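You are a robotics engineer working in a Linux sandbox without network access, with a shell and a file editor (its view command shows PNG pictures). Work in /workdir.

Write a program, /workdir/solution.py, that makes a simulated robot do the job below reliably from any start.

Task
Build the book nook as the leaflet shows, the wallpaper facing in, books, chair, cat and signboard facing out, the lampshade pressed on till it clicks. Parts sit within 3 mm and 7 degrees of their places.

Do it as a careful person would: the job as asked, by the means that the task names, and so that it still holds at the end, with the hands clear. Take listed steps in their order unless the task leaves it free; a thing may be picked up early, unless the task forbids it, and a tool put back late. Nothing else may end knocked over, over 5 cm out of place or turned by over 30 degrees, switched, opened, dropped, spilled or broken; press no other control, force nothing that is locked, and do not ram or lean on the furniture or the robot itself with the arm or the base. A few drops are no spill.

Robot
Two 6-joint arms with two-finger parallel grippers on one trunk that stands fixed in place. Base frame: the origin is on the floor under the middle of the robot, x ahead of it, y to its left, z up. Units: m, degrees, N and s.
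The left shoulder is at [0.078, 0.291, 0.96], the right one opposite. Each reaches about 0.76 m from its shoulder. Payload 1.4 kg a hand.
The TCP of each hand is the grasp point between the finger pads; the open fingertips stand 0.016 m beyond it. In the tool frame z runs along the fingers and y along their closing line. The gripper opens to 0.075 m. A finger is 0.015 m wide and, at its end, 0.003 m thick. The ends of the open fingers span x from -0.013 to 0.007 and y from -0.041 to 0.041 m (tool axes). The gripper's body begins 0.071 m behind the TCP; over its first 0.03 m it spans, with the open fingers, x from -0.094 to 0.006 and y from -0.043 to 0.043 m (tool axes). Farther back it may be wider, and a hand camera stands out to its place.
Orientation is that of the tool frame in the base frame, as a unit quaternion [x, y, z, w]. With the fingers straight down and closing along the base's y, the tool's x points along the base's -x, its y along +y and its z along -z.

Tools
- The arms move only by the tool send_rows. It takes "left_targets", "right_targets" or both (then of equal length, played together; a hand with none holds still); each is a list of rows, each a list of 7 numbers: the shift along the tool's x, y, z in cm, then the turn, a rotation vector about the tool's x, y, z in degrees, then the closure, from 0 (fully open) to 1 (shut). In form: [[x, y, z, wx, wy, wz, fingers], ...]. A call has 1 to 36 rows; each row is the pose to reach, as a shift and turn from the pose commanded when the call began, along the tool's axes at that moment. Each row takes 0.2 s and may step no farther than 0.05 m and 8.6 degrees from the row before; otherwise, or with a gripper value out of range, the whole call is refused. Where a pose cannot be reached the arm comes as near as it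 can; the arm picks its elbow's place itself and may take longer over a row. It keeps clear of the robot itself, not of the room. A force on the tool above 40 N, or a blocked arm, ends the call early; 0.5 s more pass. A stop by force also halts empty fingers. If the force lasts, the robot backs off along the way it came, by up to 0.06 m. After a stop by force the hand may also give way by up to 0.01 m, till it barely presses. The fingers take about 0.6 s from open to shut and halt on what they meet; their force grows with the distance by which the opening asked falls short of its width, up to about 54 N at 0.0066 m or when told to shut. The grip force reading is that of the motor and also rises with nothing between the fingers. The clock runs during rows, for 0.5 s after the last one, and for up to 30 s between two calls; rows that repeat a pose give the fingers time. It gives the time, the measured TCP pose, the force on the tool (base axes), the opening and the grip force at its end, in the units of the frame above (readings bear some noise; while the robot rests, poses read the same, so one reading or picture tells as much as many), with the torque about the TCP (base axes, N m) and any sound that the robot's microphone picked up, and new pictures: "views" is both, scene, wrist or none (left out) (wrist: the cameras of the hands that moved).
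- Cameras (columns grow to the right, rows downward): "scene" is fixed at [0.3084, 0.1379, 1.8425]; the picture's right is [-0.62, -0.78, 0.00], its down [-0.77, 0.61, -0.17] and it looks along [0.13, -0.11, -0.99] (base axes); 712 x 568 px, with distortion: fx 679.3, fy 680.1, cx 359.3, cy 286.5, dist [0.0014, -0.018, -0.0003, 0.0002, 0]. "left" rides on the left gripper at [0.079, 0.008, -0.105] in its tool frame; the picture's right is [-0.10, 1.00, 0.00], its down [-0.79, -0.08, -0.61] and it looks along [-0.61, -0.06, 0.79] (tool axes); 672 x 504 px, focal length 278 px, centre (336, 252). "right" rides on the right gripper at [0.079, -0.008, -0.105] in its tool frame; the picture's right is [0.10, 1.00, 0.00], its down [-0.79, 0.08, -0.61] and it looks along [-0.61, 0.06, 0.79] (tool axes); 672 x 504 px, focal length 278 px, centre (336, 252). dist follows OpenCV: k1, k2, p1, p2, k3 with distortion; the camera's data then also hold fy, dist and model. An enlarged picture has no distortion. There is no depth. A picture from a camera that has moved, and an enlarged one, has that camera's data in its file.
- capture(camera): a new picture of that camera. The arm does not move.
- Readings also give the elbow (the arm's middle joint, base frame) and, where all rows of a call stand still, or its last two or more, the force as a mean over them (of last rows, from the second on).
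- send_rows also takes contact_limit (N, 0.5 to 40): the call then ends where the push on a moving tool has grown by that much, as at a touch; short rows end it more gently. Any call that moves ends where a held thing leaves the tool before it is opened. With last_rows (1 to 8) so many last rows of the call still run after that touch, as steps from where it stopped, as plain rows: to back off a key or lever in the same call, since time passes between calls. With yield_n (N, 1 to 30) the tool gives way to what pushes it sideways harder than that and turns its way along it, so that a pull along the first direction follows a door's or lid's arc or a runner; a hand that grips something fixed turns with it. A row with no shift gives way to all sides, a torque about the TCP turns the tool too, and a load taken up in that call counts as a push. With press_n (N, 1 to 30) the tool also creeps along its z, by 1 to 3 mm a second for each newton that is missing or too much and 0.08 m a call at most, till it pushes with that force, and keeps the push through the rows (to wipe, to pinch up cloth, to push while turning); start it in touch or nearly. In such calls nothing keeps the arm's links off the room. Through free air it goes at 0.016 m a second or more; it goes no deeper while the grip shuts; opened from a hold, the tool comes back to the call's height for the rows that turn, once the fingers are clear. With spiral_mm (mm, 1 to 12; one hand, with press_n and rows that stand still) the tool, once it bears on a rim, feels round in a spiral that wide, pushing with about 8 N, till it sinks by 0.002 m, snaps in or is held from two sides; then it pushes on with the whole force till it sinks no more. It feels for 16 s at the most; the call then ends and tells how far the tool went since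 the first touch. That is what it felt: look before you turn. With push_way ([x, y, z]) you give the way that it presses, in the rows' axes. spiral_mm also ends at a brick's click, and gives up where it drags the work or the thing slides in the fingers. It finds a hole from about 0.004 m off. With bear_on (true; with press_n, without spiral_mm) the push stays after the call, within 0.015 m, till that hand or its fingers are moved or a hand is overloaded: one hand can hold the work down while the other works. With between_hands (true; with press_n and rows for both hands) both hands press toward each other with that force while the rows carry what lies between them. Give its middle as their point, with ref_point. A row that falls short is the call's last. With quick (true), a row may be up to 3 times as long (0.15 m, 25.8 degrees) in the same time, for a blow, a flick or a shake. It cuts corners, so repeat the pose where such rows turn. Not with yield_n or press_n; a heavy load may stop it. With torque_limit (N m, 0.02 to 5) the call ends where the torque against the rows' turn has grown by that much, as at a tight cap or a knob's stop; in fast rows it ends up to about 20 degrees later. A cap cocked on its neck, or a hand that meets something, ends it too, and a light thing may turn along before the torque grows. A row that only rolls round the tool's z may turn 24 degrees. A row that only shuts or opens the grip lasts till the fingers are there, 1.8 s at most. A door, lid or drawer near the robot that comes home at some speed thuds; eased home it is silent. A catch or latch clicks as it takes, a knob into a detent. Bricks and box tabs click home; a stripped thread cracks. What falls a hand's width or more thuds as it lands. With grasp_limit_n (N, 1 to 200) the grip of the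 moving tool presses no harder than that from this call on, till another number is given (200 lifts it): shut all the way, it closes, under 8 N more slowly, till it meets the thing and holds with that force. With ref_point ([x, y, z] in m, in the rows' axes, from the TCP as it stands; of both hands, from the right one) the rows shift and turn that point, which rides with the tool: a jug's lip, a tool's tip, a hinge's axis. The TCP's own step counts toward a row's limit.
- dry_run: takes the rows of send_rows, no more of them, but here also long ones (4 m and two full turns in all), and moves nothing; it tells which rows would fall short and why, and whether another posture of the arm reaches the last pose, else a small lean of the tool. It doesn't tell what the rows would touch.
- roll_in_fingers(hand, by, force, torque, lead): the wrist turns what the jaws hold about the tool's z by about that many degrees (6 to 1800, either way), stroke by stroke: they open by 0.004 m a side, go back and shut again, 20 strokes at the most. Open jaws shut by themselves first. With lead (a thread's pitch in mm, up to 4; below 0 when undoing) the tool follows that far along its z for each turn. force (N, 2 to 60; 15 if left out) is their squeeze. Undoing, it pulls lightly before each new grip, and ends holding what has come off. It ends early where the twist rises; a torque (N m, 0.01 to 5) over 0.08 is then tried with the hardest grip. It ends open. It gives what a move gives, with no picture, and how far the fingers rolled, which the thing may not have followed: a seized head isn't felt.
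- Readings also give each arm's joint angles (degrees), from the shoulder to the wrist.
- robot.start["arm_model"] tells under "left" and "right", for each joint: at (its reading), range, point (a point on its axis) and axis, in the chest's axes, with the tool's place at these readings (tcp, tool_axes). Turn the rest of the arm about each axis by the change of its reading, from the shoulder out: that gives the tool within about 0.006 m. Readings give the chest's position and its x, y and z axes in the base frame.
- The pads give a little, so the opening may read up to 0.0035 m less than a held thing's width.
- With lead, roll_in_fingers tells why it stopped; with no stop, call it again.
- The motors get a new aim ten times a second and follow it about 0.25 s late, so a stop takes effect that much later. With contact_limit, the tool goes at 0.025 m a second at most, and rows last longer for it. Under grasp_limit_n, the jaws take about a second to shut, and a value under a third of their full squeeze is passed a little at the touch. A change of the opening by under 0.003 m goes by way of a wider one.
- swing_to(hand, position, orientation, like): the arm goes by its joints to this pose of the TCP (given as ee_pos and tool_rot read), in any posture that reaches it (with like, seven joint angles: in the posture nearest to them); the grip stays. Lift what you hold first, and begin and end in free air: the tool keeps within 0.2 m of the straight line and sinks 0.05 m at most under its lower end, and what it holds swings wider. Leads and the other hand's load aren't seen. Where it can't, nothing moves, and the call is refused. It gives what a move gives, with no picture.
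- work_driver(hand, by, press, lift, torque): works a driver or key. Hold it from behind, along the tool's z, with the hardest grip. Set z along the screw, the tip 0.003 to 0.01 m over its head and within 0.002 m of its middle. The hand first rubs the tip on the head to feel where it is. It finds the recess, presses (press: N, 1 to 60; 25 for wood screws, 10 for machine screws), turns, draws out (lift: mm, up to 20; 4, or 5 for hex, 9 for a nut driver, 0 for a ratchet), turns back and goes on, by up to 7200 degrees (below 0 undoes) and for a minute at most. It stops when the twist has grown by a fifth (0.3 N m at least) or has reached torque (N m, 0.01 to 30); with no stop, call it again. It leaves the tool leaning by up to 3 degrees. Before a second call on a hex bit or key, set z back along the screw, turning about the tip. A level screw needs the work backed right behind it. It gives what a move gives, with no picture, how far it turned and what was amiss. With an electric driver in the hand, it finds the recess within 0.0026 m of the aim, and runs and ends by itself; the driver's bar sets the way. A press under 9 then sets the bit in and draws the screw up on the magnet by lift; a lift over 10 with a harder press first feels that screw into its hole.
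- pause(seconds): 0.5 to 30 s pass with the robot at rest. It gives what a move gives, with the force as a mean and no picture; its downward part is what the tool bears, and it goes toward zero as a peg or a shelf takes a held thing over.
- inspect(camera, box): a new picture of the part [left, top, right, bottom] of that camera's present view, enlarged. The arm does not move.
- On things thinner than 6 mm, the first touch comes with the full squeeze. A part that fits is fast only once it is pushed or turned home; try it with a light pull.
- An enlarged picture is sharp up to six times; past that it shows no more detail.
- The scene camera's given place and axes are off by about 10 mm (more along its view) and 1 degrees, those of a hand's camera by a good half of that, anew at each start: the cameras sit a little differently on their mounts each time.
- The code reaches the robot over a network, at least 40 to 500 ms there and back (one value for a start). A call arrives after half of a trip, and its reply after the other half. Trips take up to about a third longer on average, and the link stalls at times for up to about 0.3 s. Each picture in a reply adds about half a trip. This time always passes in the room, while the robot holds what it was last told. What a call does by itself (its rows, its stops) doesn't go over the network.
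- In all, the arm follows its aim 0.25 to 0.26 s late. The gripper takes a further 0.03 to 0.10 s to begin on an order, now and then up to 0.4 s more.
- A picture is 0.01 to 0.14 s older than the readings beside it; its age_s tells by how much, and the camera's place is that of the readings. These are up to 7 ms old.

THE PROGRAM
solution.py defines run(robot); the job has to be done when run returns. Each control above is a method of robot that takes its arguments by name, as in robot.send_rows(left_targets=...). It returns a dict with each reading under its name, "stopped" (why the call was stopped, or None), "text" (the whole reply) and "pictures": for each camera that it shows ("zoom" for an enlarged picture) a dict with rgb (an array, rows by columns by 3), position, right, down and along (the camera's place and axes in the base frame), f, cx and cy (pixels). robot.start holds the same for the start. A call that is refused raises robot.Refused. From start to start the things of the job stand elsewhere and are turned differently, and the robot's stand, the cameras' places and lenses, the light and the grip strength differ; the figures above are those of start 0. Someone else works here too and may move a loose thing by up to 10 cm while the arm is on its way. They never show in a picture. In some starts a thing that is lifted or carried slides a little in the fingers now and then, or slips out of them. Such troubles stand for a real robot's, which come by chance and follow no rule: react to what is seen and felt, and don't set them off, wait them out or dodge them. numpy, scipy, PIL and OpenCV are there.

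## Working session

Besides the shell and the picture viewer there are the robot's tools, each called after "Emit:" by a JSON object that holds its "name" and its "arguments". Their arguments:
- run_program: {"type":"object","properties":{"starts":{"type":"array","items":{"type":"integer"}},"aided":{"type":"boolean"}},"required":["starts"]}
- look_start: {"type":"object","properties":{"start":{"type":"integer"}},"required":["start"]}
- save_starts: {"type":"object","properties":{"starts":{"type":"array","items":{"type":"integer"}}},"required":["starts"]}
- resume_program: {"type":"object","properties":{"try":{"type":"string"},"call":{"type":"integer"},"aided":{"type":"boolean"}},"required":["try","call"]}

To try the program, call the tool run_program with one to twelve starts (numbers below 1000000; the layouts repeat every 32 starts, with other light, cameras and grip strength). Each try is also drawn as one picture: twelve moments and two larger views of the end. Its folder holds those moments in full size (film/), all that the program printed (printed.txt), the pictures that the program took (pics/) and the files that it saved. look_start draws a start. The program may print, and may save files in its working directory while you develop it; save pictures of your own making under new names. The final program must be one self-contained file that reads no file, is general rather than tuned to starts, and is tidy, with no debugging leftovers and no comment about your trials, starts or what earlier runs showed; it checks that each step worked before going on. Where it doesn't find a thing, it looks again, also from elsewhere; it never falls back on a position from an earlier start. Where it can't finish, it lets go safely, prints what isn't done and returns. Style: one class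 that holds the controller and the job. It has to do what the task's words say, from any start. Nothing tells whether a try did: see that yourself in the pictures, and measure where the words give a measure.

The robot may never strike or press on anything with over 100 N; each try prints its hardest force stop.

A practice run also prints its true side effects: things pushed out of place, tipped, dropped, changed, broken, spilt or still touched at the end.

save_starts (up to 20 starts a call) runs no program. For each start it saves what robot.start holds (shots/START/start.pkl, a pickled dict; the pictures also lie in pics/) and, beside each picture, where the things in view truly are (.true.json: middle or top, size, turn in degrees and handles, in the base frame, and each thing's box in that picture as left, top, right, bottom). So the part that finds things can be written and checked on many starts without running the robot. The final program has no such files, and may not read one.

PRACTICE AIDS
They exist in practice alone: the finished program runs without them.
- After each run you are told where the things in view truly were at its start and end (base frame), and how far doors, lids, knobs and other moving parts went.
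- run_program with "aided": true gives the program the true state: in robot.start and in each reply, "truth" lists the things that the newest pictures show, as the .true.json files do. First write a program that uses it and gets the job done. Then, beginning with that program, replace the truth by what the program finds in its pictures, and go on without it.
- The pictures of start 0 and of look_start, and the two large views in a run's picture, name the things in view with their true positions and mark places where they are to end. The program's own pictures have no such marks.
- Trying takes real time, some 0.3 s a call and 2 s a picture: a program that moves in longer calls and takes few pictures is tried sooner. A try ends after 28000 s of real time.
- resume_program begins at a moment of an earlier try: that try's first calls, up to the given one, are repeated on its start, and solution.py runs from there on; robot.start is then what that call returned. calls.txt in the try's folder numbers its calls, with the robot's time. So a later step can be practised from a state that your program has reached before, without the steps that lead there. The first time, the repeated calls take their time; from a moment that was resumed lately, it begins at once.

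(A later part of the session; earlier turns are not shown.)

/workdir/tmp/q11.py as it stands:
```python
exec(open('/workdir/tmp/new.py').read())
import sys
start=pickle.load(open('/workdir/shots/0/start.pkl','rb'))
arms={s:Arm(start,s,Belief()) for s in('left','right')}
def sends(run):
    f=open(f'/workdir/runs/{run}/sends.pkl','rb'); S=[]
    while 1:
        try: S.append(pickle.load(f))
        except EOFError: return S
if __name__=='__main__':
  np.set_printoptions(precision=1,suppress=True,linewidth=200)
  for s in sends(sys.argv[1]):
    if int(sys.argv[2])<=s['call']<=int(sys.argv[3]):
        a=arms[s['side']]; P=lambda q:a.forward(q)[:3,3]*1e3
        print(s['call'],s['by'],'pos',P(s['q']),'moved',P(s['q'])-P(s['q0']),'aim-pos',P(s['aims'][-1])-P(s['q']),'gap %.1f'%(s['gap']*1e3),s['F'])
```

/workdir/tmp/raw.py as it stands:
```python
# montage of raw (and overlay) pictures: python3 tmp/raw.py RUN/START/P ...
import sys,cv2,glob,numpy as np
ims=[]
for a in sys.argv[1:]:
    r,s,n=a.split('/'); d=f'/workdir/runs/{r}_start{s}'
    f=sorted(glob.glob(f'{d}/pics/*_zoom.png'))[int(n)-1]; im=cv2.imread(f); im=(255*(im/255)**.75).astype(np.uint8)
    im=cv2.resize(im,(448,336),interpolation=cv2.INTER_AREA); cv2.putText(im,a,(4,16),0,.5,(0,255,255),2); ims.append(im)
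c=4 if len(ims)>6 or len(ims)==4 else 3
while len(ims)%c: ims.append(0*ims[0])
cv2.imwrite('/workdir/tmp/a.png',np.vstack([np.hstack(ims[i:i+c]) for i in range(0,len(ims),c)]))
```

```bash
cd /workdir; grep -n "mount lampshade" -A32 runs/031_start66/log.txt | grep -v "fit p" | cut -c1-170; python3 tmp/q11.py 031_start66 232 246; python3 tmp/raw.py 031/66/103 031/66/104 031/66/105
```

```text
332:> mount lampshade gap 24.5 in hand [  0.6  -0.2 -20.8  -1.9  14.5 -14.9] t460 c236 cpu31
337-    look p102 lampshade before [-1.1  2.6 22.6 -2.9 -0.6 -0.1] after [-1.6  1.8 22.2 -2.9 -0.5 -0.2] 
342-    look p103 lampshade before [-0.7  0.5 10.  -1.  -0.4  0.1] after [-1.2 -0.4  9.4 -1.6 -0.4  0.2] 
343-      call 241 None ['heard: snap']
348-    look p104 lampshade before [-0.2  1.2 -1.2  0.2 -0.2  0.1] after [-0.4  0.8 -1.  -0.2 -0.  -0.1] 
349-  > let_go t473 c244 cpu32
353-    APPROVE p105 lampshade True [ 0.   -0.01  0.   -0.   -0.   -0.  ]
354-> take right armchair lean 0 head 90 skew 0 [ 396.6 -312.3  739.8  156.6] t476 c247 cpu34
358-> set_down [ 400. -320.  740.  -90.] 5 t495 c255 cpu34
360-  > let_go t504 c259 cpu35
362-> take right armchair lean 50 head 90 skew 0 [ 398.  -321.1  739.9  -90.1] t508 c262 cpu35
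233 go pos [ 516.3 -113.2  760.9] moved [-0.1 -0.2 -0.3] aim-pos [ 4.2 -0.6 -6.2] gap 45.5 [-7.2, -2.6, 2.8]
234 take pos [ 517.3 -112.9  761. ] moved [1.  0.3 0.1] aim-pos [ 3.2 -0.9 -6.3] gap 24.5 [-4.7, -3.2, 3.3]
235 go pos [ 516.7 -112.8  786.4] moved [-0.6  0.1 25.4] aim-pos [ 6.1  2.3 11.4] gap 24.5 [-1.0, -0.8, -2.3]
237 follow pos [490.2  -4.6 863.6] moved [-26.5 108.1  77.2] aim-pos [-1.4  1.4 -6.9] gap 24.5 [2.1, 2.1, 1.7]
239 go pos [488.1  -5.8 851.7] moved [ -1.6  -1.7 -11.9] aim-pos [2.  0.9 8.1] gap 24.5 [8.3, 6.2, 1.1]
241 press pos [488.4  -6.3 839.9] moved [  0.6  -0.5 -12.1] aim-pos [-4.8 -4.7 -2.3] gap 24.5 [0.6, -0.5, 1.5]
242 relax pos [488.6  -6.6 841. ] moved [ 0.2 -0.3  1.1] aim-pos [0.6 0.6 0.4] gap 24.5 [-6.5, -5.3, -1.7]
244 relax pos [490.   -5.8 844.6] moved [1.5 0.6 3.2] aim-pos [-0.7 -0.3 -1.7] gap 24.5 [-6.7, -4.7, -1.2]
245 let_go pos [490.6  -5.1 844.7] moved [0.6 0.7 0.1] aim-pos [-1.3 -1.  -1.8] gap 34.4 [3.6, 2.5, 1.0]
246 go pos [489.6  -7.1 870.2] moved [-1.  -2.  25.5] aim-pos [ 2.1  2.6 12.5] gap 34.4 [-1.5, -1.8, -2.6]
```

View /workdir/tmp/a.png

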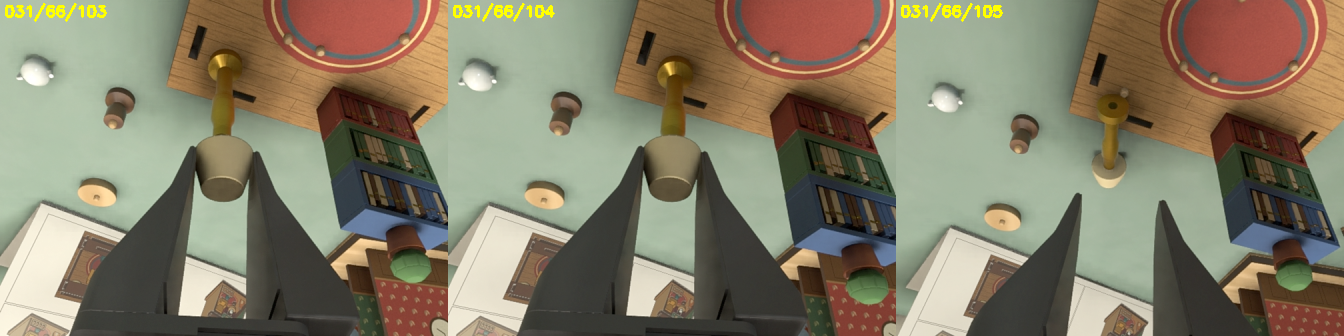

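```bash
cd /workdir; ls; wc -l src/*.py; cat src/job.py
```

```text
__pycache__
exp
mk.sh
pics
runs
shots
solution.py
src
src_018
src_026
src_027
src_031
start0
tmp
   203 src/arm.py
   133 src/belief.py
   174 src/eyes.py
    93 src/geom.py
  1086 src/job.py
   272 src/kit.py
   246 src/room.py
   296 src/vision.py
  2503 total


# ---------------------------------------------------------------- the job

SEARCH_ORDER = ["floor", "wall rack", "leaflet", "small rack", "back beam", "front beam", "armchair", "blue shelf",
                "green shelf", "red shelf", "table disc", "lampshade", "teapot", "footstool", "pot plant", "lamp stand",
                "table leg"]
MISTAKEN_TURNS = {"floor": 2, "wall rack": 4, "small rack": 2, "armchair": 4, "teapot": 12}
NEARBY = from_vectors(np.array(list(itertools.product((-4, -2, 0, 2, 4), (-4, -2, 0, 2, 4), (0,)))) * MM)
SLACK, PLAY = 5 * MM, np.array([0.5 * MM, 0.5 * MM, 0.2 * MM, 2.5 * RAD, 0.2 * RAD, 0.5 * RAD])
MOST_STEPS, MOST_TROUBLES, MOST_SLIDES, MOST_RIGHTINGS = 120, 8, 6, 5
FRONTED = ("leaflet", "wall rack", "small rack")
SIDED = ("red shelf", "green shelf", "blue shelf", "armchair", "teapot")


class Trouble(Exception):
    """A step did not go as planned; perhaps a thing has to be searched for anew."""

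    def __init__(self, text, lost=None):
        super().__init__(text)
        self.lost = lost


class BookNook:
    def __init__(self, robot):
        self.robot, self.belief, self.random = robot, Belief(), np.random.default_rng(0)
        self.arms = [Arm(robot.start, side, self.belief) for side in ("left", "right")]
        self.scene = SceneCamera(robot.start, self.belief)
        self.things = {kind.name: Thing(kind, self.belief) for kind in kit()}
        self.floor, self.parts = self.things["floor"], list(self.things.values())[4:]
        self.rack, self.mat, self.unsure = self.things["wall rack"], None, set()
        self.site, self.home, self.berth, self.ready, self.leaving = None, None, None, False, False
        self.lost, self.ghosts, self.troubles, self.slides, self.rightings = set(), [], 0, 0, 0

    # ------------------------------------------------------------ driving the arms

    def send(self, arm, aims, closure=None):
        """Plays rows to these poses, which are given as the motors read them."""
        arm.closure = arm.closure if closure is None else closure
        for first in range(0, len(aims), 36):
            rows = [[*(to_vector(inv(arm.aim) @ aim) * ROW).tolist(), arm.closure] for aim in aims[first:first + 36]]
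            reply = self.robot.send_rows(**{arm.side + "_targets": rows})
            arm.note(reply)
            arm.aim = aims[first + len(rows) - 1]
            halted = reply["stopped"] or "out of reach" in reply["text"] and "out of reach"
            if halted:
                arm.aim, arm.adrift = arm.forward(arm.angles + arm.lag), True
            if arm.load and arm.gap < max(arm.held_gap - 3 * MM, 1.5 * MM):
                raise Trouble(f"the {arm.load.name} left the hand", arm.load)
            if halted:
                raise Trouble(f"the {arm.side} arm stopped: {halted}")

    def swing(self, arm, aim):
        arm.note(self.robot.swing_to(hand=arm.side, position=aim[:3, 3].tolist(),
                                     orientation=Rotation.from_matrix(aim[:3, :3]).as_quat().tolist()))
        arm.aim, arm.adrift = aim, False

    def play(self, arm, angles, closure=None):
        """Sends rows to these aims of the joints, with more rows where a step is too long."""
        rows, last = [], arm.aim
        for aim in map(arm.forward, np.clip(angles, arm.limits[0] + 0.5 * RAD, arm.limits[1] - 0.5 * RAD)):
            way = to_vector(inv(last) @ aim)
            count = math.ceil(max(np.linalg.norm(way[:3]) / 0.045, np.linalg.norm(way[3:]) / (8.3 * RAD), 1e-6))
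            rows += [blend(last, aim, (k + 1) / count) for k in range(count)]
            last = aim
        self.send(arm, rows, closure)

    def go(self, arm, target, step=0.012):
        """A straight move through free air to a true pose."""
        start, here = arm.angles, arm.pose
        way = to_vector(inv(here) @ target)
        shares = eased(2 + math.ceil(max(np.linalg.norm(way[:3]) / step, np.linalg.norm(way[3:]) / (4 * RAD))))
        angles = arm.motor_angles(np.array([blend(here, target, share) for share in np.r_[0, shares]]))
        self.play(arm, angles + arm.lead(angles[-1], start))
        arm.learn_lag(start)

    def follow(self, arm, states, closure=None):
        """Goes through free air along these states, one in each row."""
        angles = np.r_[[arm.angles], arm.motor_angles(poses_of(states))]
        before = angles[np.maximum(np.arange(len(angles)) - 2, 0)]
        self.play(arm, (angles + arm.lead(angles, before))[1:], closure)
        arm.learn_lag(before[-1])

    def press(self, arm, stations, point, step, yielding=-UP, onward=False):
        """Goes through true poses, each with the force that a point, given in the tool's frame, is to exert.

        A force that is just a number bears down. The joints' friction is allowed for as if the point were yielding
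        in this direction. Onward, the push of the last call goes on unbroken.
        """
        poses, forces = ([one] for one in (arm.pressing if onward else (arm.pose, np.zeros(3))))
        for target, force in stations:
            here, felt, force = poses[-1], forces[-1], force if np.ndim(force) else -force * UP
            turned = np.linalg.norm(to_vector(inv(here) @ target)[3:])
            count = math.ceil(max(math.dist(apply(here, point), apply(target, point)) / step, 0.06 * turned / step,
                                  np.abs((force - felt) / (0.5, 0.5, 3)).max(), 1))
            poses += [blend(here, target, (k + 1) / count) for k in range(count)]
            forces += [felt + (force - felt) * (k + 1) / count for k in range(count)]
        angles, farther = (arm.motor_angles(shift(*yielding * far) @ np.array(poses)) for far in (0, 1.5 * MM))
        rows = np.arange(len(angles))
        ways = angles[np.maximum(rows, 2).clip(0, rows[-1])] - angles[np.maximum(rows - 2, 0)]
        ways += (farther - angles) * np.any(forces, axis=1)[:, None]
        arm.pressing = poses[-1], forces[-1]
        self.play(arm, (angles + arm.lead(ways, 0) + [arm.bend(q, force, point) for q, force in zip(angles, forces)])[onward:])
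        self.belief.fade(arm.side + " slop", np.full(6, 0.7), np.full(6, 0.12 * RAD))

    def relax(self, arm):
        """Takes back all push, so that the hand stays where it is when it lets go."""
        aim, slack = arm.solve(arm.aim)[0], arm.angles + arm.lag
        self.play(arm, [(aim + slack) / 2, slack])

    def set_gap(self, arm, gap):
        self.send(arm, [arm.aim], float(np.clip(1 - gap / OPEN, 0, 1)))

    # ------------------------------------------------------------ seeing

    def bodies(self, without=()):
        return [thing.body for thing in self.things.values() if thing.known and thing not in without] + [ROBOT_STAND]

    def with_load(self, thing):
        return [thing] + [part for part in self.parts if part.parent is thing]

    def free_arms(self):
        return [arm for arm in self.arms if not arm.load]

    def obstacles(self, arm):
        """All that a hand must keep clear of on its way. An arm that holds something fences off its whole side."""
        return self.bodies([arm.load]) + self.ghosts + [other.fence for other in self.arms if other is not arm and other.load]

    def hands(self):
        return [body for arm in self.arms for body in arm.bodies]

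    def picture(self, eye, points=None, rim=12):
        """A new view, enlarged to these points."""
        eye.lens.pose, low, high = eye.camera, np.zeros(2), eye.lens.size
        if points is not None:
            pixels = eye.lens.project(points)
            low, high = np.maximum(pixels.min(0) - rim, 0), np.minimum(pixels.max(0) + rim, eye.lens.size)
        half = np.clip(((high - low) / eye.lens.size).max(), 1 / 5, 1) * eye.lens.size / 2
        middle = np.clip((low + high) / 2, half, eye.lens.size - half)
        reply = self.robot.inspect(camera=eye.side, box=[int(v) for v in np.r_[middle - half, middle + half]])
        picture = reply["pictures"]["zoom"]
        if eye in self.arms:
            eye.locate(View(picture).given @ inv(eye.mount))
        if eye.balance is None:
            eye.balance = mat_balance(picture["rgb"])
        return View(picture, eye.camera, eye.balance)

    def expected(self, eye, thing):
        """Derivative and covariance of a thing's pose as this camera sees it."""
        _, slope = self.belief.linear(lambda: inv(eye.camera) @ thing.pose, eye.eye_keys + thing.keys)
        return slope, self.belief.variance(slope) + np.diag(spread(0.1, 0.1, 0.05, 0.05) ** 2)

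    def outline(self, eye, *things):
        """Points that a picture must take in to show these things wherever they may be."""
        points = []
        for thing in things:
            slack = 2.5 * np.sqrt(np.diag(self.expected(eye, thing)[1])[:3].max()) + 2 * MM
            middle = (thing.shape.low + thing.shape.high) / 2
            points.append(apply(thing.pose, thing.shape.corners + slack * np.sign(thing.shape.corners - middle)))
        return np.concatenate(points)

    def fit(self, eye, view, thing, more=np.zeros(6)):
        """Lays a thing onto a view, within what is known of its place and this much more."""
        view.pose, group = eye.camera, self.with_load(thing)
        prior = self.expected(eye, thing)[1] + as_root(more) @ as_root(more).T
        bodies = [one.body for one in group]
        fit = Fit(view, bodies, prior, in_line(view.eye, bodies, self.bodies(group) + self.hands()) + [BACKDROP])
        return fit.search(int(np.clip(3 * blur_of(view, bodies, prior), 6, 90)))

    def colour(self, view, thing, motion):
        """How well the colours in a view agree with a thing after this motion; at most 0.6."""
        group = self.with_load(thing)
        colours = Colours(view, in_line(view.eye, [thing.body], self.bodies(group) + self.hands()))
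        return min(colours.scores([Body(one.shape, motion @ one.pose) for one in group], count=250)[0][0], 0.6)

    def accept(self, eye, view, thing, fit):
        self.belief.learn(self.expected(eye, thing)[0], *with_model_error(fit, view.eye, thing.body))

    def see(self, eye, view, thing, *wider, enough=0.6):
        """Finds a thing in a view and learns from it. If it is not where expected, the wider spreads are tried.

        Walls that stand on it are found first, since they may lean in their slots.
        """
        for wall in self.with_load(thing)[1:]:
            if wall.name.endswith("wall"):
                self.see(eye, view, wall, PLAY, enough=0.75)
        best, used = self.fit(eye, view, thing), np.zeros(6)
        for more in wider:
            if best.support < 0.8:
                fit = self.fit(eye, view, thing, more)
                if fit.support > best.support + 0.08:
                    best, used = fit, more
        if best.count < 25 or best.support < enough and (
                best.support < enough - 0.3 or best.support + self.colour(view, thing, best.motion) < enough + 0.2):
            return False
        thing.loosen(used)
        self.accept(eye, view, thing, best)
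        return True

    def bearing(self, eye, thing, at):
        """What the colours in a view tell of a thing's pose: its direction and, roughly, its turn."""
        sight, size = unit(apply(inv(at), eye.camera[:3, 3])), np.ptp(thing.shape.corners, axis=0).max()
        information = np.zeros((6, 6))
        information[:3, :3] = (np.eye(3) - np.outer(sight, sight)) / (2 * MM + 0.02 * size) ** 2
        information[5, 5] = 1 / (2 * RAD + 5 * MM / size) ** 2
        return information

    def assume(self, eye, thing, at):
        """Takes a thing to stand on the table where this camera seems to show it."""
        thing.put(None, at, spread(100, 0.3, 0.05, 30 if thing.kind.symmetry else 0.05))
        self.belief.learn(self.expected(eye, thing)[0], self.bearing(eye, thing, at), np.zeros(6))

    def recognise(self, eye, view, thing, at):
        """How well a view shows a thing near this pose, in the best of the turns that look alike, and its pose there.

        In doubt, the leaflet and the racks are taken to face the robot, for whom they were set out.
        """
        count, found = MISTAKEN_TURNS.get(thing.name, 1), []
        for k in range(count):
            self.assume(eye, thing, at @ turn(2, 2 * math.pi * k / count))
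            fit = self.fit(eye, view, thing)
            there = fit.motion @ thing.pose
            place = view.on_level(view.project(there[:3, 3]), at[2, 3])
            merit = (fit.count > 25) * (fit.support + self.colour(view, thing, fit.motion))
            merit -= 0.2 * (thing.name in FRONTED and there[0, 1] < 0.5)
            found.append((merit, upright(*place, yaw_of(there))))
        thing.local = None
        return max(found, key=lambda entry: entry[0])

    def find(self, thing, eye, view):
        """Searches a whole view for a loose thing by its colours, and makes sure of it in enlarged views."""
        thing.local, view.pose = None, eye.camera
        group = [Body(one.shape, np.eye(4) if one is thing else one.relative) for one in self.with_load(thing)]
        colours, tried = Colours(view, self.bodies() + self.hands()), []
        for score, at in colours.search(group, thing.kind.symmetry, self.mat):
            if score > 0.2 and not any(merit > 1.15 for merit, *_ in tried):
                self.assume(eye, thing, at)
                zoom = self.picture(eye, self.outline(eye, *self.with_load(thing)))
                tried.append((*self.recognise(eye, zoom, thing, at), zoom))
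        merit, at, zoom = max(tried, key=lambda entry: entry[0], default=(0, None, None))
        if merit > 0.85:
            self.assume(eye, thing, at)
            self.see(eye, zoom, thing, enough=0.3)
            self.unsure |= {thing.name} & set(SIDED)
        return thing.known

    def survey(self):
        """Finds with the fixed camera all that it shows."""
        view = self.picture(self.scene)
        self.mat = outline_of_mat(view)
        for thing in self.things.values():
            thing.local = None
        for name, (rack, x, y) in RACKED.items():
            self.things[name].put(self.things[rack], shift(x * MM, y * MM), spread(0.4, 0.2, 0.5, 0.3))
        for name in SEARCH_ORDER:
            self.find(self.things[name], self.scene, view)

    def see_fingers(self, arm):
        """Finds where the hand's camera truly sits from the open fingers in its picture."""
        body = arm.bodies[0]
        view = self.picture(arm, apply(body.pose, grid((-10, 10), (-55, 55), (-35, 28), pitch=200)))
        slope = self.belief.linear(lambda: inv(arm.camera) @ arm.pose, arm.eye_keys)[1]
        fit = Fit(view, [body], self.belief.variance(slope) + np.diag(spread(0.3, 0.3, 0.1, 0.1) ** 2)).search(60)
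< truncated lines 288-819 >
..., 1, 0.3))
            board.settle()
            self.let_go(arm, None if handle is board else board)
        self.sight(arm, board)

    def drag(self, arm, board, goal):
        """Draws a held board to a pose in stages, as long as its handle stays upright."""
        start, way = board.pose, to_vector(inv(board.pose) @ goal)
        stages = math.ceil(max(np.linalg.norm(way[:3]) / 0.045, abs(way[5]) / (18 * RAD), 1))
        for stage in range(1, stages + 3):
            self.push(arm, board, [(board.pose, 1), (blend(start, goal, min(stage / stages, 1)), 1)], step=0.006)
            self.relax(arm)
            board.loosen(spread(2, 1, 1.5, 2))
            view = self.picture(arm, self.outline(arm, board, arm.load))
            if not all(self.see(arm, view, thing, spread(15, 0, 4, 8)) for thing in dict.fromkeys((board, arm.load))):
                return
            if not is_off(board.pose, goal, 5, 3) or tilt_of(arm.load.pose) > 5 * RAD:
                return

    # ------------------------------------------------------------ mounting

    def above(self, arm, place, height):
        """The held part's pose at a height on its way down to a place."""
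        return arm.descent(place @ inv(arm.load.relative), place[:3, 3])(height) @ place

    def line_up(self, arm, part, place, height):
        """Brings the held part to a height above a place, coming down anew until it is close enough."""
        for attempt in range(3):
            if attempt:
                self.go(arm, self.above(arm, place(), height + 12 * MM) @ inv(part.relative))
            self.go(arm, self.above(arm, place(), height) @ inv(part.relative), 0.007)
            self.look(arm, part)
            miss = part.pose[:3, 3] - place()[:3, 3]
            if np.linalg.norm(miss[:2]) < 1.8 * MM and miss[2] > height - 3 * MM:
                return

    def onto_pegs(self, arm, part, seat):
        """Lowers a part over its pegs."""
        self.line_up(arm, part, seat, (PEG + 5) * MM)
        self.push(arm, part, [(self.above(arm, seat(), (PEG + 1.5) * MM), 0), (seat(), 0), (seat(), 3)])

    def into_slots(self, arm, part, seat):
        """Sets a plate down aslant just short of its slots, draws it across ever harder till it drops in, and rights it."""
        side, foot = part.kind.outward, (0, 0, -TAB * MM)

        def at(*where):
            return seat() @ slanted(side, *where)

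        def push(*stations, **manner):
            self.push(arm, part, stations, foot, 1.2 * MM, **manner)
            return apply(inv(seat()) @ part.pose, foot) * (1, side, 1) - foot

        self.line_up(arm, part, lambda: at(-2, TAB, 6), 5 * MM)
        push((self.above(arm, at(-2, TAB, 6), 1.5 * MM), 0), (at(-2, 8, 6), 1))
        across = side * seat()[:3, 1]
        for pull, swing in zip((0.7, 1.4, 2.1, 2.8, 3.5), itertools.cycle((2, -2))):
            if push((at(2, 8, 6, swing), pull * across - 1.5 * UP), yielding=across, onward=True)[1] > 6 * MM:
                return
            if push((at(2, 6, 6, -swing), 0.5 * across - 2.5 * UP), onward=True)[2] < 6.3 * MM:
                push((at(2, 1, 0, 1), 2), (at(0, 0, -0.5), 4), (at(0, 0, 0), 4), onward=True)
                return

    def onto_tabs(self, arm, part, seat):
        """Draws the low end of a slanting beam inward over one wall's tab, and then the other end over the other's.

        Outward the walls tip along with the beam. The one that leans more comes first, and is righted on the way.
        """
        wall = max(map(self.things.get, part.kind.on), key=lambda wall: wall.leaning)
        side, out = np.sign(apply(inv(seat()), wall.pose[:3, 3])[0]), max(wall.leaning, 0) / MM

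        def at(inward, height, slant):
            tab = apply(inv(seat()) @ wall.pose, (0, -wall.leaning, WALL * MM))[0]
            return seat() @ shift(tab - side * inward * MM, 0, height * MM) @ turn(1, side * slant * RAD) @ shift(-side * 75 * MM)

        self.line_up(arm, part, lambda: at(-out - 3, 8, 4), 5 * MM)
        self.push(arm, part, [(at(-out - 3, 5, 4), 1), (at(5, 4, 4), 1.5), (at(3, 2, 3), 1.5)], (side * 75 * MM, 0, 0), 1.2 * MM)
        for _ in range(3):
            self.push(arm, part, [(at(3, 2, 3.5), 0.5), (at(3, 2, 1), 1.5), (at(-6, 2, 0), 2), (at(2, 0, 0), 3), (at(0, 0, 0), 4)],
                      (-side * 25 * MM, 0, 0), 0.8 * MM)
            first, second = apply(inv(seat()) @ part.pose, [(side * 75 * MM, 0, 0), (-side * 75 * MM, 0, 0)])[:, 2]
            if first > 6 * MM or second < 4 * MM:
                return

    def click(self, arm, part):
        """Presses the lampshade harder and harder till it clicks."""
        seat = part.pose
        for force in (8, 12, 16, 20):
            if not arm.snapped:
                self.push(arm, part, [(seat, force)])
        self.relax(arm)

    def insert(self, arm, part, seat):
        """Works the held part into a seat, trying again a little aside; tells whether it has gone in."""
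        beam, wall = part.name.endswith("beam"), part.name.endswith("wall")
        turned = part.kind.turns[self.easiest(arm, seat() @ part.kind.turns)]
        way = self.into_slots if part.name in RACKED else self.onto_tabs if beam else self.onto_pegs
        before = shift(y=13 * MM * wall) @ turned
        self.travel(arm, self.above(arm, seat() @ before, part.kind.depth + 17 * MM) @ inv(part.relative))
        seen = self.look(arm, part)
        for attempt, offset in enumerate((0, 0, 0, 1.5, -1.5, 0, 3, -3)):
            if (attempt in (2, 5) or not attempt and not seen) and not self.leaving:
                self.watch(part)
            aside = shift(*offset * MM * unit(arm.pose[:3, int(beam)] * (1, 1, 0)))
            way(arm, part, lambda: aside @ seat() @ turned)
            self.relax(arm)
            self.floor.loosen(spread(0.4, 0, 0, 0.2))
            self.look(arm, part)
            *miss, height = apply(inv(seat()), part.pose[:3, 3])
            height += np.inf if math.hypot(*miss) > 5 * MM else 0
            if part.name == "lampshade" and height < 3.7 * MM:
                self.click(arm, part)
            if arm.snapped if part.name == "lampshade" else height < (2.5 * MM if beam else 0.45 * part.kind.depth):
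                return True
            self.go(arm, shift(z=16 * MM) @ arm.pose)
        self.go(arm, self.above(arm, seat() @ before, part.kind.depth + 17 * MM) @ inv(part.relative))
        return False

    def mount(self, arm, part):
        """Sets the held part into its seat and lets go of it."""
        if not (arm.snapped and part.name == "lampshade" or self.insert(arm, part, lambda: self.seat(part))):
            raise Trouble(f"the {part.name} does not go into its seat")
        self.let_go(arm, self.floor)
        self.approve(arm, part)

    def put_back(self, arm):
        """Returns a held plate, which cannot stand on the table, to its slots in the rack."""
        if arm.load and arm.load.name in RACKED:
            name, x, y = RACKED[arm.load.name]
            rack, self.leaving = self.things[name], True
            if not (rack.known and self.insert(arm, arm.load, lambda: rack.pose @ shift(x * MM, y * MM))):
                raise Trouble(f"the {arm.load.name} does not go into its rack")
            self.let_go(arm, rack)

    def put_aside(self, arm):
        if arm.load:
            self.set_down(arm, *self.spots(arm.load))

    def right(self, wall):
        """Pushes the top of the leaning window wall upright with one finger; the other passes before the back beam."""
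        kind, gap = wall.kind, 0.06
        tools = self.seat(wall) @ shift(y=(PLY / 2 + 1.2) * MM - gap / 2, z=4 * MM) @ kind.holds
        back = shift(*self.seat(wall)[:3, 1] * (wall.leaning + 4 * MM))
        costs = room_costs(self.arms[0], back @ tools, np.full(len(tools), gap), self.bodies([wall]))[0]
        costs = costs + kind.costs + [reach_costs(arm, back, tools) for arm in self.arms]
        side, k = np.unravel_index(np.argmin(costs), costs.shape)
        self.rightings += 1
        if costs[side, k] < np.inf:
            arm, hold = self.arms[side], inv(self.seat(wall)) @ tools[k]
            self.travel(arm, shift(z=self.rise(tools[k], wall) + 9 * MM) @ back @ tools[k], gap)
            self.sight(arm, wall)
            for place in (back, np.eye(4), back, shift(z=self.rise(tools[k], wall) + 9 * MM) @ back):
                self.go(arm, place @ self.seat(wall) @ hold, 0.004)
            wall.loosen(PLAY)
            self.sight(arm, wall)

    def approve(self, arm, part):
        """Checks that a part has stayed in its seat, if need be in a second view from elsewhere."""
        free, fast = bool(part.kind.symmetry), arm.snapped and part.name == "lampshade"
        turned = min(part.kind.turns, key=lambda T: abs(yaw_of(inv(part.pose) @ self.seat(part) @ T)))
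        for again in (False, True):
            part.put(self.floor, inv(self.floor.pose) @ self.seat(part) @ turned, spread(0.5, 0.15, 0.5, 0.8 * free + 0.05))
            arm = again and self.face(part) or arm
            view = self.picture(arm, self.outline(arm, part), 90)
            self.see(arm, view, self.floor, spread(4, 0, 0, 2))
            seen = self.see(arm, view, part, spread(3, 3, 5, 5 * free), enough=0.5)
            miss = to_vector(inv(self.floor.pose @ part.kind.seat @ turned) @ part.pose)
            part.seated = fast or seen and np.linalg.norm(miss[:3]) < 2.5 * MM and np.linalg.norm(miss[3:5 + free]) < 5 * RAD
            if part.seated:
                self.troubles = 0
                return
        raise Trouble(f"the {part.name} is not in its seat", None if seen else part)

    # ------------------------------------------------------------ the order of work

    def prepare(self):
        """One step toward having the floor plate in easy reach and all parts where they can be had later."""
        if self.site is None:
            self.home = self.rack.pose
            self.site = self.choose_site()
            self.berth = self.choose_berth(self.things["window wall"], self.site)[1]
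        if is_off(self.floor.pose, self.site, 12, 6):
            options = [(*self.choose_spot(thing), thing) for thing in self.in_lane(self.site) if thing in self.parts]
            if not options:
                return self.slide(self.floor, self.floor, self.site)
            cost, spot, part = min(options, key=lambda option: option[0])
            if cost == np.inf:
                raise Trouble("there is no room for the floor plate")
            return self.stow(part, spot)
        for part in self.parts:
            if not part.parent and self.hold_costs(part, part.pose, self.outlook(part, self.floor.pose)).min() > DETOUR:
                if self.take_cost(part) < DETOUR or self.hindrance(part):
                    return self.bring_out(part)
                if self.shift_rack(part):
                    return None
        self.ready = True

    def shift_rack(self, part):
        """Slides the wall rack if that makes this part easier to have, and tells whether it did."""
        if self.slides == MOST_SLIDES:
            return False
        berth = self.choose_berth(part, self.site, 8 if part.parent else 25)[1]
        if not is_off(self.rack.pose, berth, 8, 5):
            return False
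        self.slides += 1
        self.slide(self.rack, self.things["clock wall"], berth)
        return True

    def askew(self):
        wall = self.things["window wall"]
        return wall.seated and wall.leaning > 3.5 * MM and self.rightings < MOST_RIGHTINGS

    def step(self):
        """Does the next thing that has to be done."""
        part = next((part for part in self.parts if not part.seated), None)
        for one in [self.floor] + self.parts:
            if not one.known:
                raise Trouble(f"the {one.name} cannot be found")
        for arm in self.arms:
            if arm.load:
                keep_on = arm.load is part and self.ready and (part.name in RACKED or self.troubles % 3 or arm.snapped)
                return self.mount(arm, part) if keep_on else self.put_aside(arm)
        if self.askew():
            return self.right(self.things["window wall"])
        if self.unsure:
            return self.examine(self.things[min(self.unsure)])
        if not self.ready:
            return self.prepare()
        self.site = self.floor.pose
        cost, arm, k = self.transfer(part, self.seat(part))
        astray = part.name == "clock wall" and is_off(self.rack.pose, self.home, 44, 26)
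        if part.parent is self.rack and (astray or cost > DETOUR) and self.shift_rack(part):
            return None
        if cost > DETOUR + 2 and not part.parent:
            if self.take_cost(part) > DETOUR and self.hindrance(part):
                return self.bring_out(part)
            detour, spot = self.choose_spot(part)
            if detour + 3 < cost:
                return self.stow(part, spot)
        if cost == np.inf:
            raise Trouble(f"the {part.name} is out of reach")
        self.take(arm, part, k)
        self.lift(arm, part)
        self.mount(arm, part)

    def recover(self):
        """Backs off after a trouble and finds out how things stand."""
        for thing in self.lost:
            thing.hand_over(None)
        for arm in self.arms:
            arm.load = None if arm.load in self.lost else arm.load
            if not arm.parked:
                self.go(arm, shift(z=20 * MM) @ arm.pose)
        self.review()

    def work(self):
        """Goes on step by step till all parts sit, or till troubles keep coming with no headway."""
        troubled = False
        for _ in range(MOST_STEPS):
            if self.troubles > MOST_TROUBLES or all(part.seated for part in self.parts) and not self.askew():
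                return
            try:
                if troubled:
                    self.recover()
                troubled = False
                self.step()
            except (Trouble, self.robot.Refused) as trouble:
                print("Trouble:", trouble)
                self.troubles, troubled = self.troubles + 1, True
                self.lost |= {getattr(trouble, "lost", None)} - {None}

    def finish(self):
        """Sets down what a hand still holds, takes both hands clear and tells how far the job has got."""
        for arm, action in itertools.product(self.arms, (self.put_back, self.put_aside, self.park)):
            arm.load = None if arm.load in self.lost else arm.load
            try:
                action(arm)
            except (Trouble, self.robot.Refused) as trouble:
                print("Trouble:", trouble)
        left = [part.name for part in self.parts if not part.seated]
        print(f"Not done: {', '.join(left)}." if left else "The book nook is built.")

    def build(self):
        try:
            self.get_to_know()
            self.work()
        except (Trouble, self.robot.Refused) as trouble:
            print("Trouble:", trouble)
        self.finish()


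def run(robot):
    BookNook(robot).build()
```

```bash
cd /workdir; cat src/arm.py src/belief.py
```

```text
# ---------------------------------------------------------------- the arms

SHOULDER, UPPER, FOREARM, FOREARM_RISE, WRIST = 0.02, 0.264, 0.245, 0.06, 0.0737
HAND = np.array([0.044, 0, 0.1666])
OPEN = 0.075
STIFFNESS = np.array([80, 80, 80, 10, 10, 10])
ROW = np.array([100, 100, 100, 1 / RAD, 1 / RAD, 1 / RAD])


def eased(count):
    """Shares of a way that begins and ends slowly."""
    shares = np.arange(1, count + 1) / count
    return shares - 0.45 * np.sin(2 * math.pi * shares) / (2 * math.pi)


def finger_shape(gap):
    """The two fingers as the hand's camera sees them, in the tool frame."""
    levels = [(16, -5.6, -0.4, 2.2), (-9.5, -27.3, 0.2, 6.9), (-42, -59.6, 2.9, 20.2)]
    rings = [np.array([(x, gap / MM / 2 + y, z) for x in (back, 6.5) for y in ys]) for z, back, *ys in levels]
    shape = Shape([Solid(np.r_[a, b] * (1, side, 1), BLACK) for side in (-1, 1) for a, b in zip(rings, rings[1:])])
    real = shape.edges[:, :2, 2].max(1) - np.minimum(shape.edges[:, :2, 2].min(1), 0) > 5 * MM
    shape.edges, shape.crease = shape.edges[real], np.zeros(real.sum(), bool)
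    return shape


PALM = Shape([box((-97, 8), (-66, 66), (-88, -43), BLACK, False),
              lathe([(30, -197), (30, -88)], UNKNOWN, (-44, 0), 8, False),
              box((-125, -15), (-30, 30), (-197, -137), UNKNOWN, False)])


class Arm:
    """What is known of an arm: its kinematics, its readings, the pose it was told and the pose it is believed to have."""

    def __init__(self, start, side, belief):
        self.side, self.belief = side, belief
        left = side == "left"
        self.signs = np.array([-1, 1, 1, 1, -1, -1.0]) if left else np.ones(6)
        self.base = np.array([0.06, 0.3 if left else -0.3, 0.96])
        ends = np.array(start["arm_model"][side]["range"]).T
        self.limits = np.sort([self.own_angles(end) for end in ends], axis=0)
        self.keys = [side + " joints", side + " slop"]
        self.eye_keys = self.keys + [side + " eye"]
        self.forget()
        self.angles = self.own_angles(start[side + "_joint angles"])
        self.slack, self.closure, self.load, self.held_gap = np.zeros(3), 0.0, None, 0.0
        self.pressing, self.adrift, self.snapped = None, False, False
        self.rest = np.array([0.045, 0.535, 1.02, 94 * RAD, 0.05]) * ((1, 1, 1, 1, 1) if left else (1, -1, 1, -1, 1))
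        self.lag, self.friction = np.zeros(6), np.array([0.2, 0.55, 0.55, 0.35, 0.2, 0.2]) * RAD
        self.note(start)
        self.aim, self.lens, self.balance = self.forward(self.angles), View(start["pictures"][side]), None
        self.mount = inv(self.aim) @ self.lens.given

    def forget(self):
        """Back to what is known beforehand of the joints' offsets, sag and backlash and of the camera's mount."""
        self.belief.reset(self.side + " joints", np.r_[np.full(6, 2 * RAD), np.full(3, 0.03), np.full(3, 0.15 * RAD),
                                                       np.full(3, 0.5 * MM)])
        self.belief.reset(self.side + " slop", np.full(6, 0.12 * RAD))
        self.belief.reset(self.side + " eye", spread(6, 6, 0.6, 0.6))

    def own_angles(self, reading):
        return (np.array(reading)[[0, 1, 3, 4, 5, 6]] - (0, 0, 0, 0, 90, 0)) * RAD * self.signs

    def forward(self, q):
        pitches = np.cumsum(q[1:4])
        s, c = np.sin(pitches), np.cos(pitches)
        out = SHOULDER + UPPER * s[0] + FOREARM * s[1] - FOREARM_RISE * c[1] + WRIST * s[2]
        up = UPPER * c[0] + FOREARM * c[1] + FOREARM_RISE * s[1] + WRIST * c[2]
        T = turn(2, q[0]) @ turn(1, pitches[2]) @ turn(0, q[4]) @ turn(2, q[5])
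        T[:3, 3] = self.base + (out * math.cos(q[0]), out * math.sin(q[0]), up) + T[:3, :3] @ HAND
        return T

    def solve(self, poses):
        """Joint angles for one or many poses, and the room that is left: to the joints' ends and to full stretch."""
        R = poses[..., :3, :3]
        wrist = poses[..., :3, 3] - R @ HAND - self.base
        azimuth = np.arctan2(wrist[..., 1], wrist[..., 0])
        c, s = np.cos(azimuth)[..., None], np.sin(azimuth)[..., None]
        out, side = c * R[..., 0, :] + s * R[..., 1, :], c * R[..., 1, :] - s * R[..., 0, :]
        pitch = np.arctan2(out[..., 2], R[..., 2, 2]) % (2 * math.pi)
        r = np.hypot(wrist[..., 0], wrist[..., 1]) - SHOULDER - WRIST * np.sin(pitch)
        h = wrist[..., 2] - WRIST * np.cos(pitch)
        lower = math.hypot(FOREARM, FOREARM_RISE)
        bend = np.arccos(np.clip((r * r + h * h - UPPER ** 2 - lower ** 2) / (2 * UPPER * lower), -1, 1))
        shoulder = np.arctan2(r, h) - np.arctan2(lower * np.sin(bend), UPPER + lower * np.cos(bend))
        elbow = bend + math.atan2(FOREARM_RISE, FOREARM)
        q = np.stack([azimuth, shoulder, elbow, pitch - shoulder - elbow, -np.arcsin(np.clip(side[..., 2], -1, 1)),
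                      np.arctan2(side[..., 0], side[..., 1])], -1)
        return q, np.minimum(q - self.limits[0], self.limits[1] - q).min(-1), UPPER + lower - np.hypot(r, h)

    def error(self, q):
        """How far the links stand from the motors' readings, by the joints' offsets and their sag."""
        values = self.belief[self.side + " joints"]
        fore = q[..., 1] + q[..., 2]
        wrist = 0.1 * np.sin(fore + q[..., 3])
        elbow = wrist + 1.6 * (FOREARM * np.sin(fore) - FOREARM_RISE * np.cos(fore))
        none = np.zeros_like(fore)
        sag = np.stack([none, elbow + 0.69 * np.sin(q[..., 1]), elbow, wrist, none, none], -1)
        return values[:6] + sag * np.r_[0, values[6:9], 0, 0]

    @property
    def pose(self):
        values = self.belief[self.side + " joints"]
        q = self.angles + self.error(self.angles) + self.belief[self.side + " slop"]
        q[[0, 4, 5]] += values[9:12] * self.slack
        T = self.forward(q)
        T[:3, 3] += values[12:]
        return T

    @property
    def camera(self):
        return self.pose @ self.mount @ from_vector(self.belief[self.side + " eye"])

    @property
    def bodies(self):
        at = self.pose
        return [Body(finger_shape(self.gap), at), Body(PALM, at)]

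    @property
    def parked(self):
        return math.dist(self.pose[:3, 3], self.rest[:3]) < 0.06

    @property
    def fence(self):
        """A tall body around the whole arm and onward, seen from above."""
        out = turn(2, self.angles[0])[:3, :3]
        links = self.base + np.array([(x, y, 0) for x in (0, 0.9) for y in (-0.06, 0.06)]) @ out.T
        points = np.r_[links, apply(self.pose, np.r_[palm_cloud(0.03), finger_cloud(0.03)])][:, :2] / MM
        outline = points[ConvexHull(points).vertices]
        return Body(Shape([Solid([(x, y, z) for x, y in outline for z in (700, 1500)], UNKNOWN, False)]), np.eye(4))

    def motor_angles(self, poses):
        """The readings at which the tool will truly have these poses, if it goes there from where it is."""
        values, slop = self.belief[self.side + " joints"], self.belief[self.side + " slop"]
        q = self.solve(shift(*-values[12:]) @ poses)[0]
        q = q - self.error(q - self.error(q))
        q -= slop * np.exp(-np.abs(q - self.angles) / (2 * RAD))
        step = (q - self.angles)[..., [0, 4, 5]] - values[9:12] * self.slack
        q[..., [0, 4, 5]] -= values[9:12] * np.clip(self.slack + step / (0.1 * RAD), -1, 1)
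        return q

    def note(self, reply):
        """Takes the readings of a reply."""
        self.gap = reply[self.side + "_finger_gap"]
        self.snapped |= any(sound in reply["text"].partition("heard")[2] for sound in ("snap", "click"))
        self.locate(pose(Rotation.from_quat(reply[self.side + "_tool_rot"]).as_matrix(), reply[self.side + "_ee_pos"]))

    def locate(self, tool):
        """Takes the tool's pose as the motors read it."""
        angles = self.solve(tool)[0]
        step, self.angles = angles - self.angles, angles
        self.slack = np.clip(self.slack + step[[0, 4, 5]] / (0.1 * RAD), -1, 1)
        kept = np.exp(-np.abs(step) / (2 * RAD) - min(0.1, np.abs(step).max() / (2 * RAD)))
        self.belief.fade(self.side + " slop", kept, 0.12 * RAD * np.sqrt(1 - kept ** 2))

    def lead(self, q, coming_from):
        """By how much the joints' aims must lead on the way to these angles, for their friction."""
        return self.lag + self.friction * np.clip((q - coming_from) / (0.12 * RAD), -1, 1)

    def bend(self, q, force, point):
        """By how much more they must lead to push with this force, at a point given in the tool's frame."""
        slope = [(apply(self.forward(q + 1e-5 * way), point) - apply(self.forward(q), point)) / 1e-5 for way in np.eye(6)]
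        return np.array(slope) @ force / STIFFNESS

    def learn_lag(self, coming_from):
        """After a move through free air, the joints that went far tell how much they trail their aim."""
        way = self.angles - coming_from
        miss = (self.solve(self.aim)[0] - self.angles - self.lag - self.friction * np.sign(way))
        miss = np.where(np.abs(way) > 0.5 * RAD, np.clip(miss, -RAD, RAD), 0)
        self.lag = np.clip(self.lag + 0.2 * miss, -0.8 * RAD, 0.8 * RAD)
        self.friction = np.clip(self.friction + 0.2 * miss * np.sign(way), 0.1 * RAD, 1.2 * RAD)

    def descent(self, tool, point):
        """A function of the height: the motion up from this pose along which no lifting joint comes to stick.

        To that end the hand pitches a little, about a point that rises straight.
        """
        out = turn(2, self.solve(tool)[0][0])[:3, 0]

        def raised(rate, height):
            return shift(*point + height * UP) @ from_vector(np.r_[0, 0, 0, rate * height * np.cross(UP, out)]) @ shift(*-point)

        rates = np.linspace(-0.2, 0.2, 17) * RAD / MM
        here, aside, *above = self.solve(np.array([np.eye(4), shift(*out * MM)] + [raised(rate, 6 * MM) for rate in rates]) @ tool)[0]
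        moving = (np.abs(above - here) / (np.abs(aside - here) + 0.15 * RAD))[:, 1:4].min(1)
        return functools.partial(raised, rates[np.argmax(np.minimum(moving, 2.5) - 3 * np.abs(rates) * MM / RAD)])


class SceneCamera:
    """What is known of the fixed camera."""

    def __init__(self, start, belief):
        self.side, self.belief, self.eye_keys = "scene", belief, ["scene eye"]
        self.lens, self.balance = View(start["pictures"]["scene"]), None
        self.forget()

    def forget(self):
        self.belief.reset("scene eye", spread(10, 16, 1, 1))

    @property
    def camera(self):
        return self.lens.given @ from_vector(self.belief["scene eye"])


# ---------------------------------------------------------------- what is known of the places

def slight(T):
    """Shift and rotation vector of a pose that is nearly none."""
    return np.array([*T[:3, 3], (T[2, 1] - T[1, 2]) / 2, (T[0, 2] - T[2, 0]) / 2, (T[1, 0] - T[0, 1]) / 2])


def spread(level, height, tilt, yaw):
    """Six deviations from millimetres and degrees."""
    return np.array([level * MM, level * MM, height * MM, tilt * RAD, tilt * RAD, yaw * RAD])


def as_root(deviations):
    """The root of a covariance, from itself or from six independent deviations."""
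    return np.diag(deviations) if np.ndim(deviations) == 1 else deviations


class Belief:
    """One Kalman filter over the errors of the arms, the cameras and the things' poses, in named blocks."""

    def __init__(self):
        self.blocks, self.mean, self.covariance = {}, np.zeros(0), np.zeros((0, 0))

    def __getitem__(self, key):
        return self.mean[self.blocks[key]]

    def reset(self, key, deviations):
        if key not in self.blocks:
            self.blocks[key] = slice(len(self.mean), len(self.mean) + len(deviations))
            self.mean = np.pad(self.mean, (0, len(deviations)))
            self.covariance = np.pad(self.covariance, (0, len(deviations)))
        self.fade(key, np.zeros(len(deviations)), deviations)

    def fade(self, key, kept, deviations):
        """Keeps these shares of a block's values and adds new errors of these sizes."""
        block, root = self.blocks[key], as_root(deviations)
        self.mean[block] *= kept
        self.covariance[block] *= np.reshape(kept, (-1, 1))
        self.covariance[:, block] *= kept
        self.covariance[block, block] += root @ root.T

    def linear(self, function, keys):
        """A pose that depends on these blocks, and its derivative in its own frame."""
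        T = function()
        back, slope = inv(T), np.zeros((6, len(self.mean)))
        for key in set(keys):
            for i in range(self.blocks[key].start, self.blocks[key].stop):
                self.mean[i] += 1e-5
                slope[:, i] = slight(back @ function()) / 1e-5
                self.mean[i] -= 1e-5
        return T, slope

    def variance(self, slope):
        return slope @ self.covariance @ slope.T

    def replace(self, key, slope):
        """Makes a block the error of a pose with this derivative."""
        block, cross, own = self.blocks[key], slope @ self.covariance, self.variance(slope)
        self.mean[block] = 0
        self.covariance[block], self.covariance[:, block] = cross, cross.T
        self.covariance[block, block] = own

    def learn(self, slope, information, pull):
        """Takes in a measurement, given as its information matrix and that matrix times its value."""
        cross = self.covariance @ slope.T
        gain = cross @ np.linalg.inv(np.eye(len(slope)) + information @ slope @ cross)
        self.mean += gain @ pull
        self.covariance -= gain @ information @ cross.T
        self.covariance = (self.covariance + self.covariance.T) / 2


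class Thing:
    """A thing of the kit where it is believed to be: on the table, on another thing or in a hand."""

    def __init__(self, kind, belief):
        self.kind, self.name, self.shape, self.belief = kind, kind.name, kind.shape, belief
        self.parent, self.local, self.seated = None, None, False
        self.mishaps = np.zeros((2, len(kind.holds)))
        belief.reset(self.name, np.ones(6))

    @property
    def known(self):
        return self.local is not None and getattr(self.parent, "known", True)

    @property
    def keys(self):
        return [self.name] + (self.parent.keys if self.parent else [])

    @property
    def relative(self):
        return self.local @ from_vector(self.belief[self.name])

    @property
    def pose(self):
        return self.parent.pose @ self.relative if self.parent else self.relative

    @property
    def body(self):
        return Body(self.shape, self.pose, self.name)

    @property
    def leaning(self):
        """How far a wall's top stands behind its foot."""
        return -WALL * MM * self.relative[2, 1]

    def put(self, parent, local, deviations):
        """Starts afresh from a pose in the parent's frame."""
        self.parent, self.local = parent, local
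        self.belief.reset(self.name, deviations)

    def hand_over(self, parent):
        """Changes the parent, and keeps the pose and all that is known of it."""
        local, slope = self.belief.linear(lambda: inv(parent.pose) @ self.pose if parent else self.pose,
                                          self.keys + (parent.keys if parent else []))
        self.parent, self.local = parent, local
        self.belief.replace(self.name, slope)

    def loosen(self, deviations):
        self.belief.fade(self.name, np.ones(6), deviations)

    def in_grip(self, *deviations):
        """How millimetres along and degrees about the tool's axes, at the finger pads, move the held thing."""
        pad = inv(self.relative) @ shift(*PAD)
        axes = np.block([[pad[:3, :3], np.cross(pad[:3, 3], pad[:3, :3].T).T], [np.zeros((3, 3)), pad[:3, :3]]])
        return axes * deviations * np.repeat((MM, RAD), 3)

    def settle(self):
        """Takes the thing to stand on the table, under the place where it is."""
        at = self.pose
        self.put(None, upright(*at[:2, 3], TABLE_Z - self.shape.low[2], yaw_of(at)),
                 spread(2, 0.3, 0.05, 2 if self.kind.symmetry else 0.05))
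```

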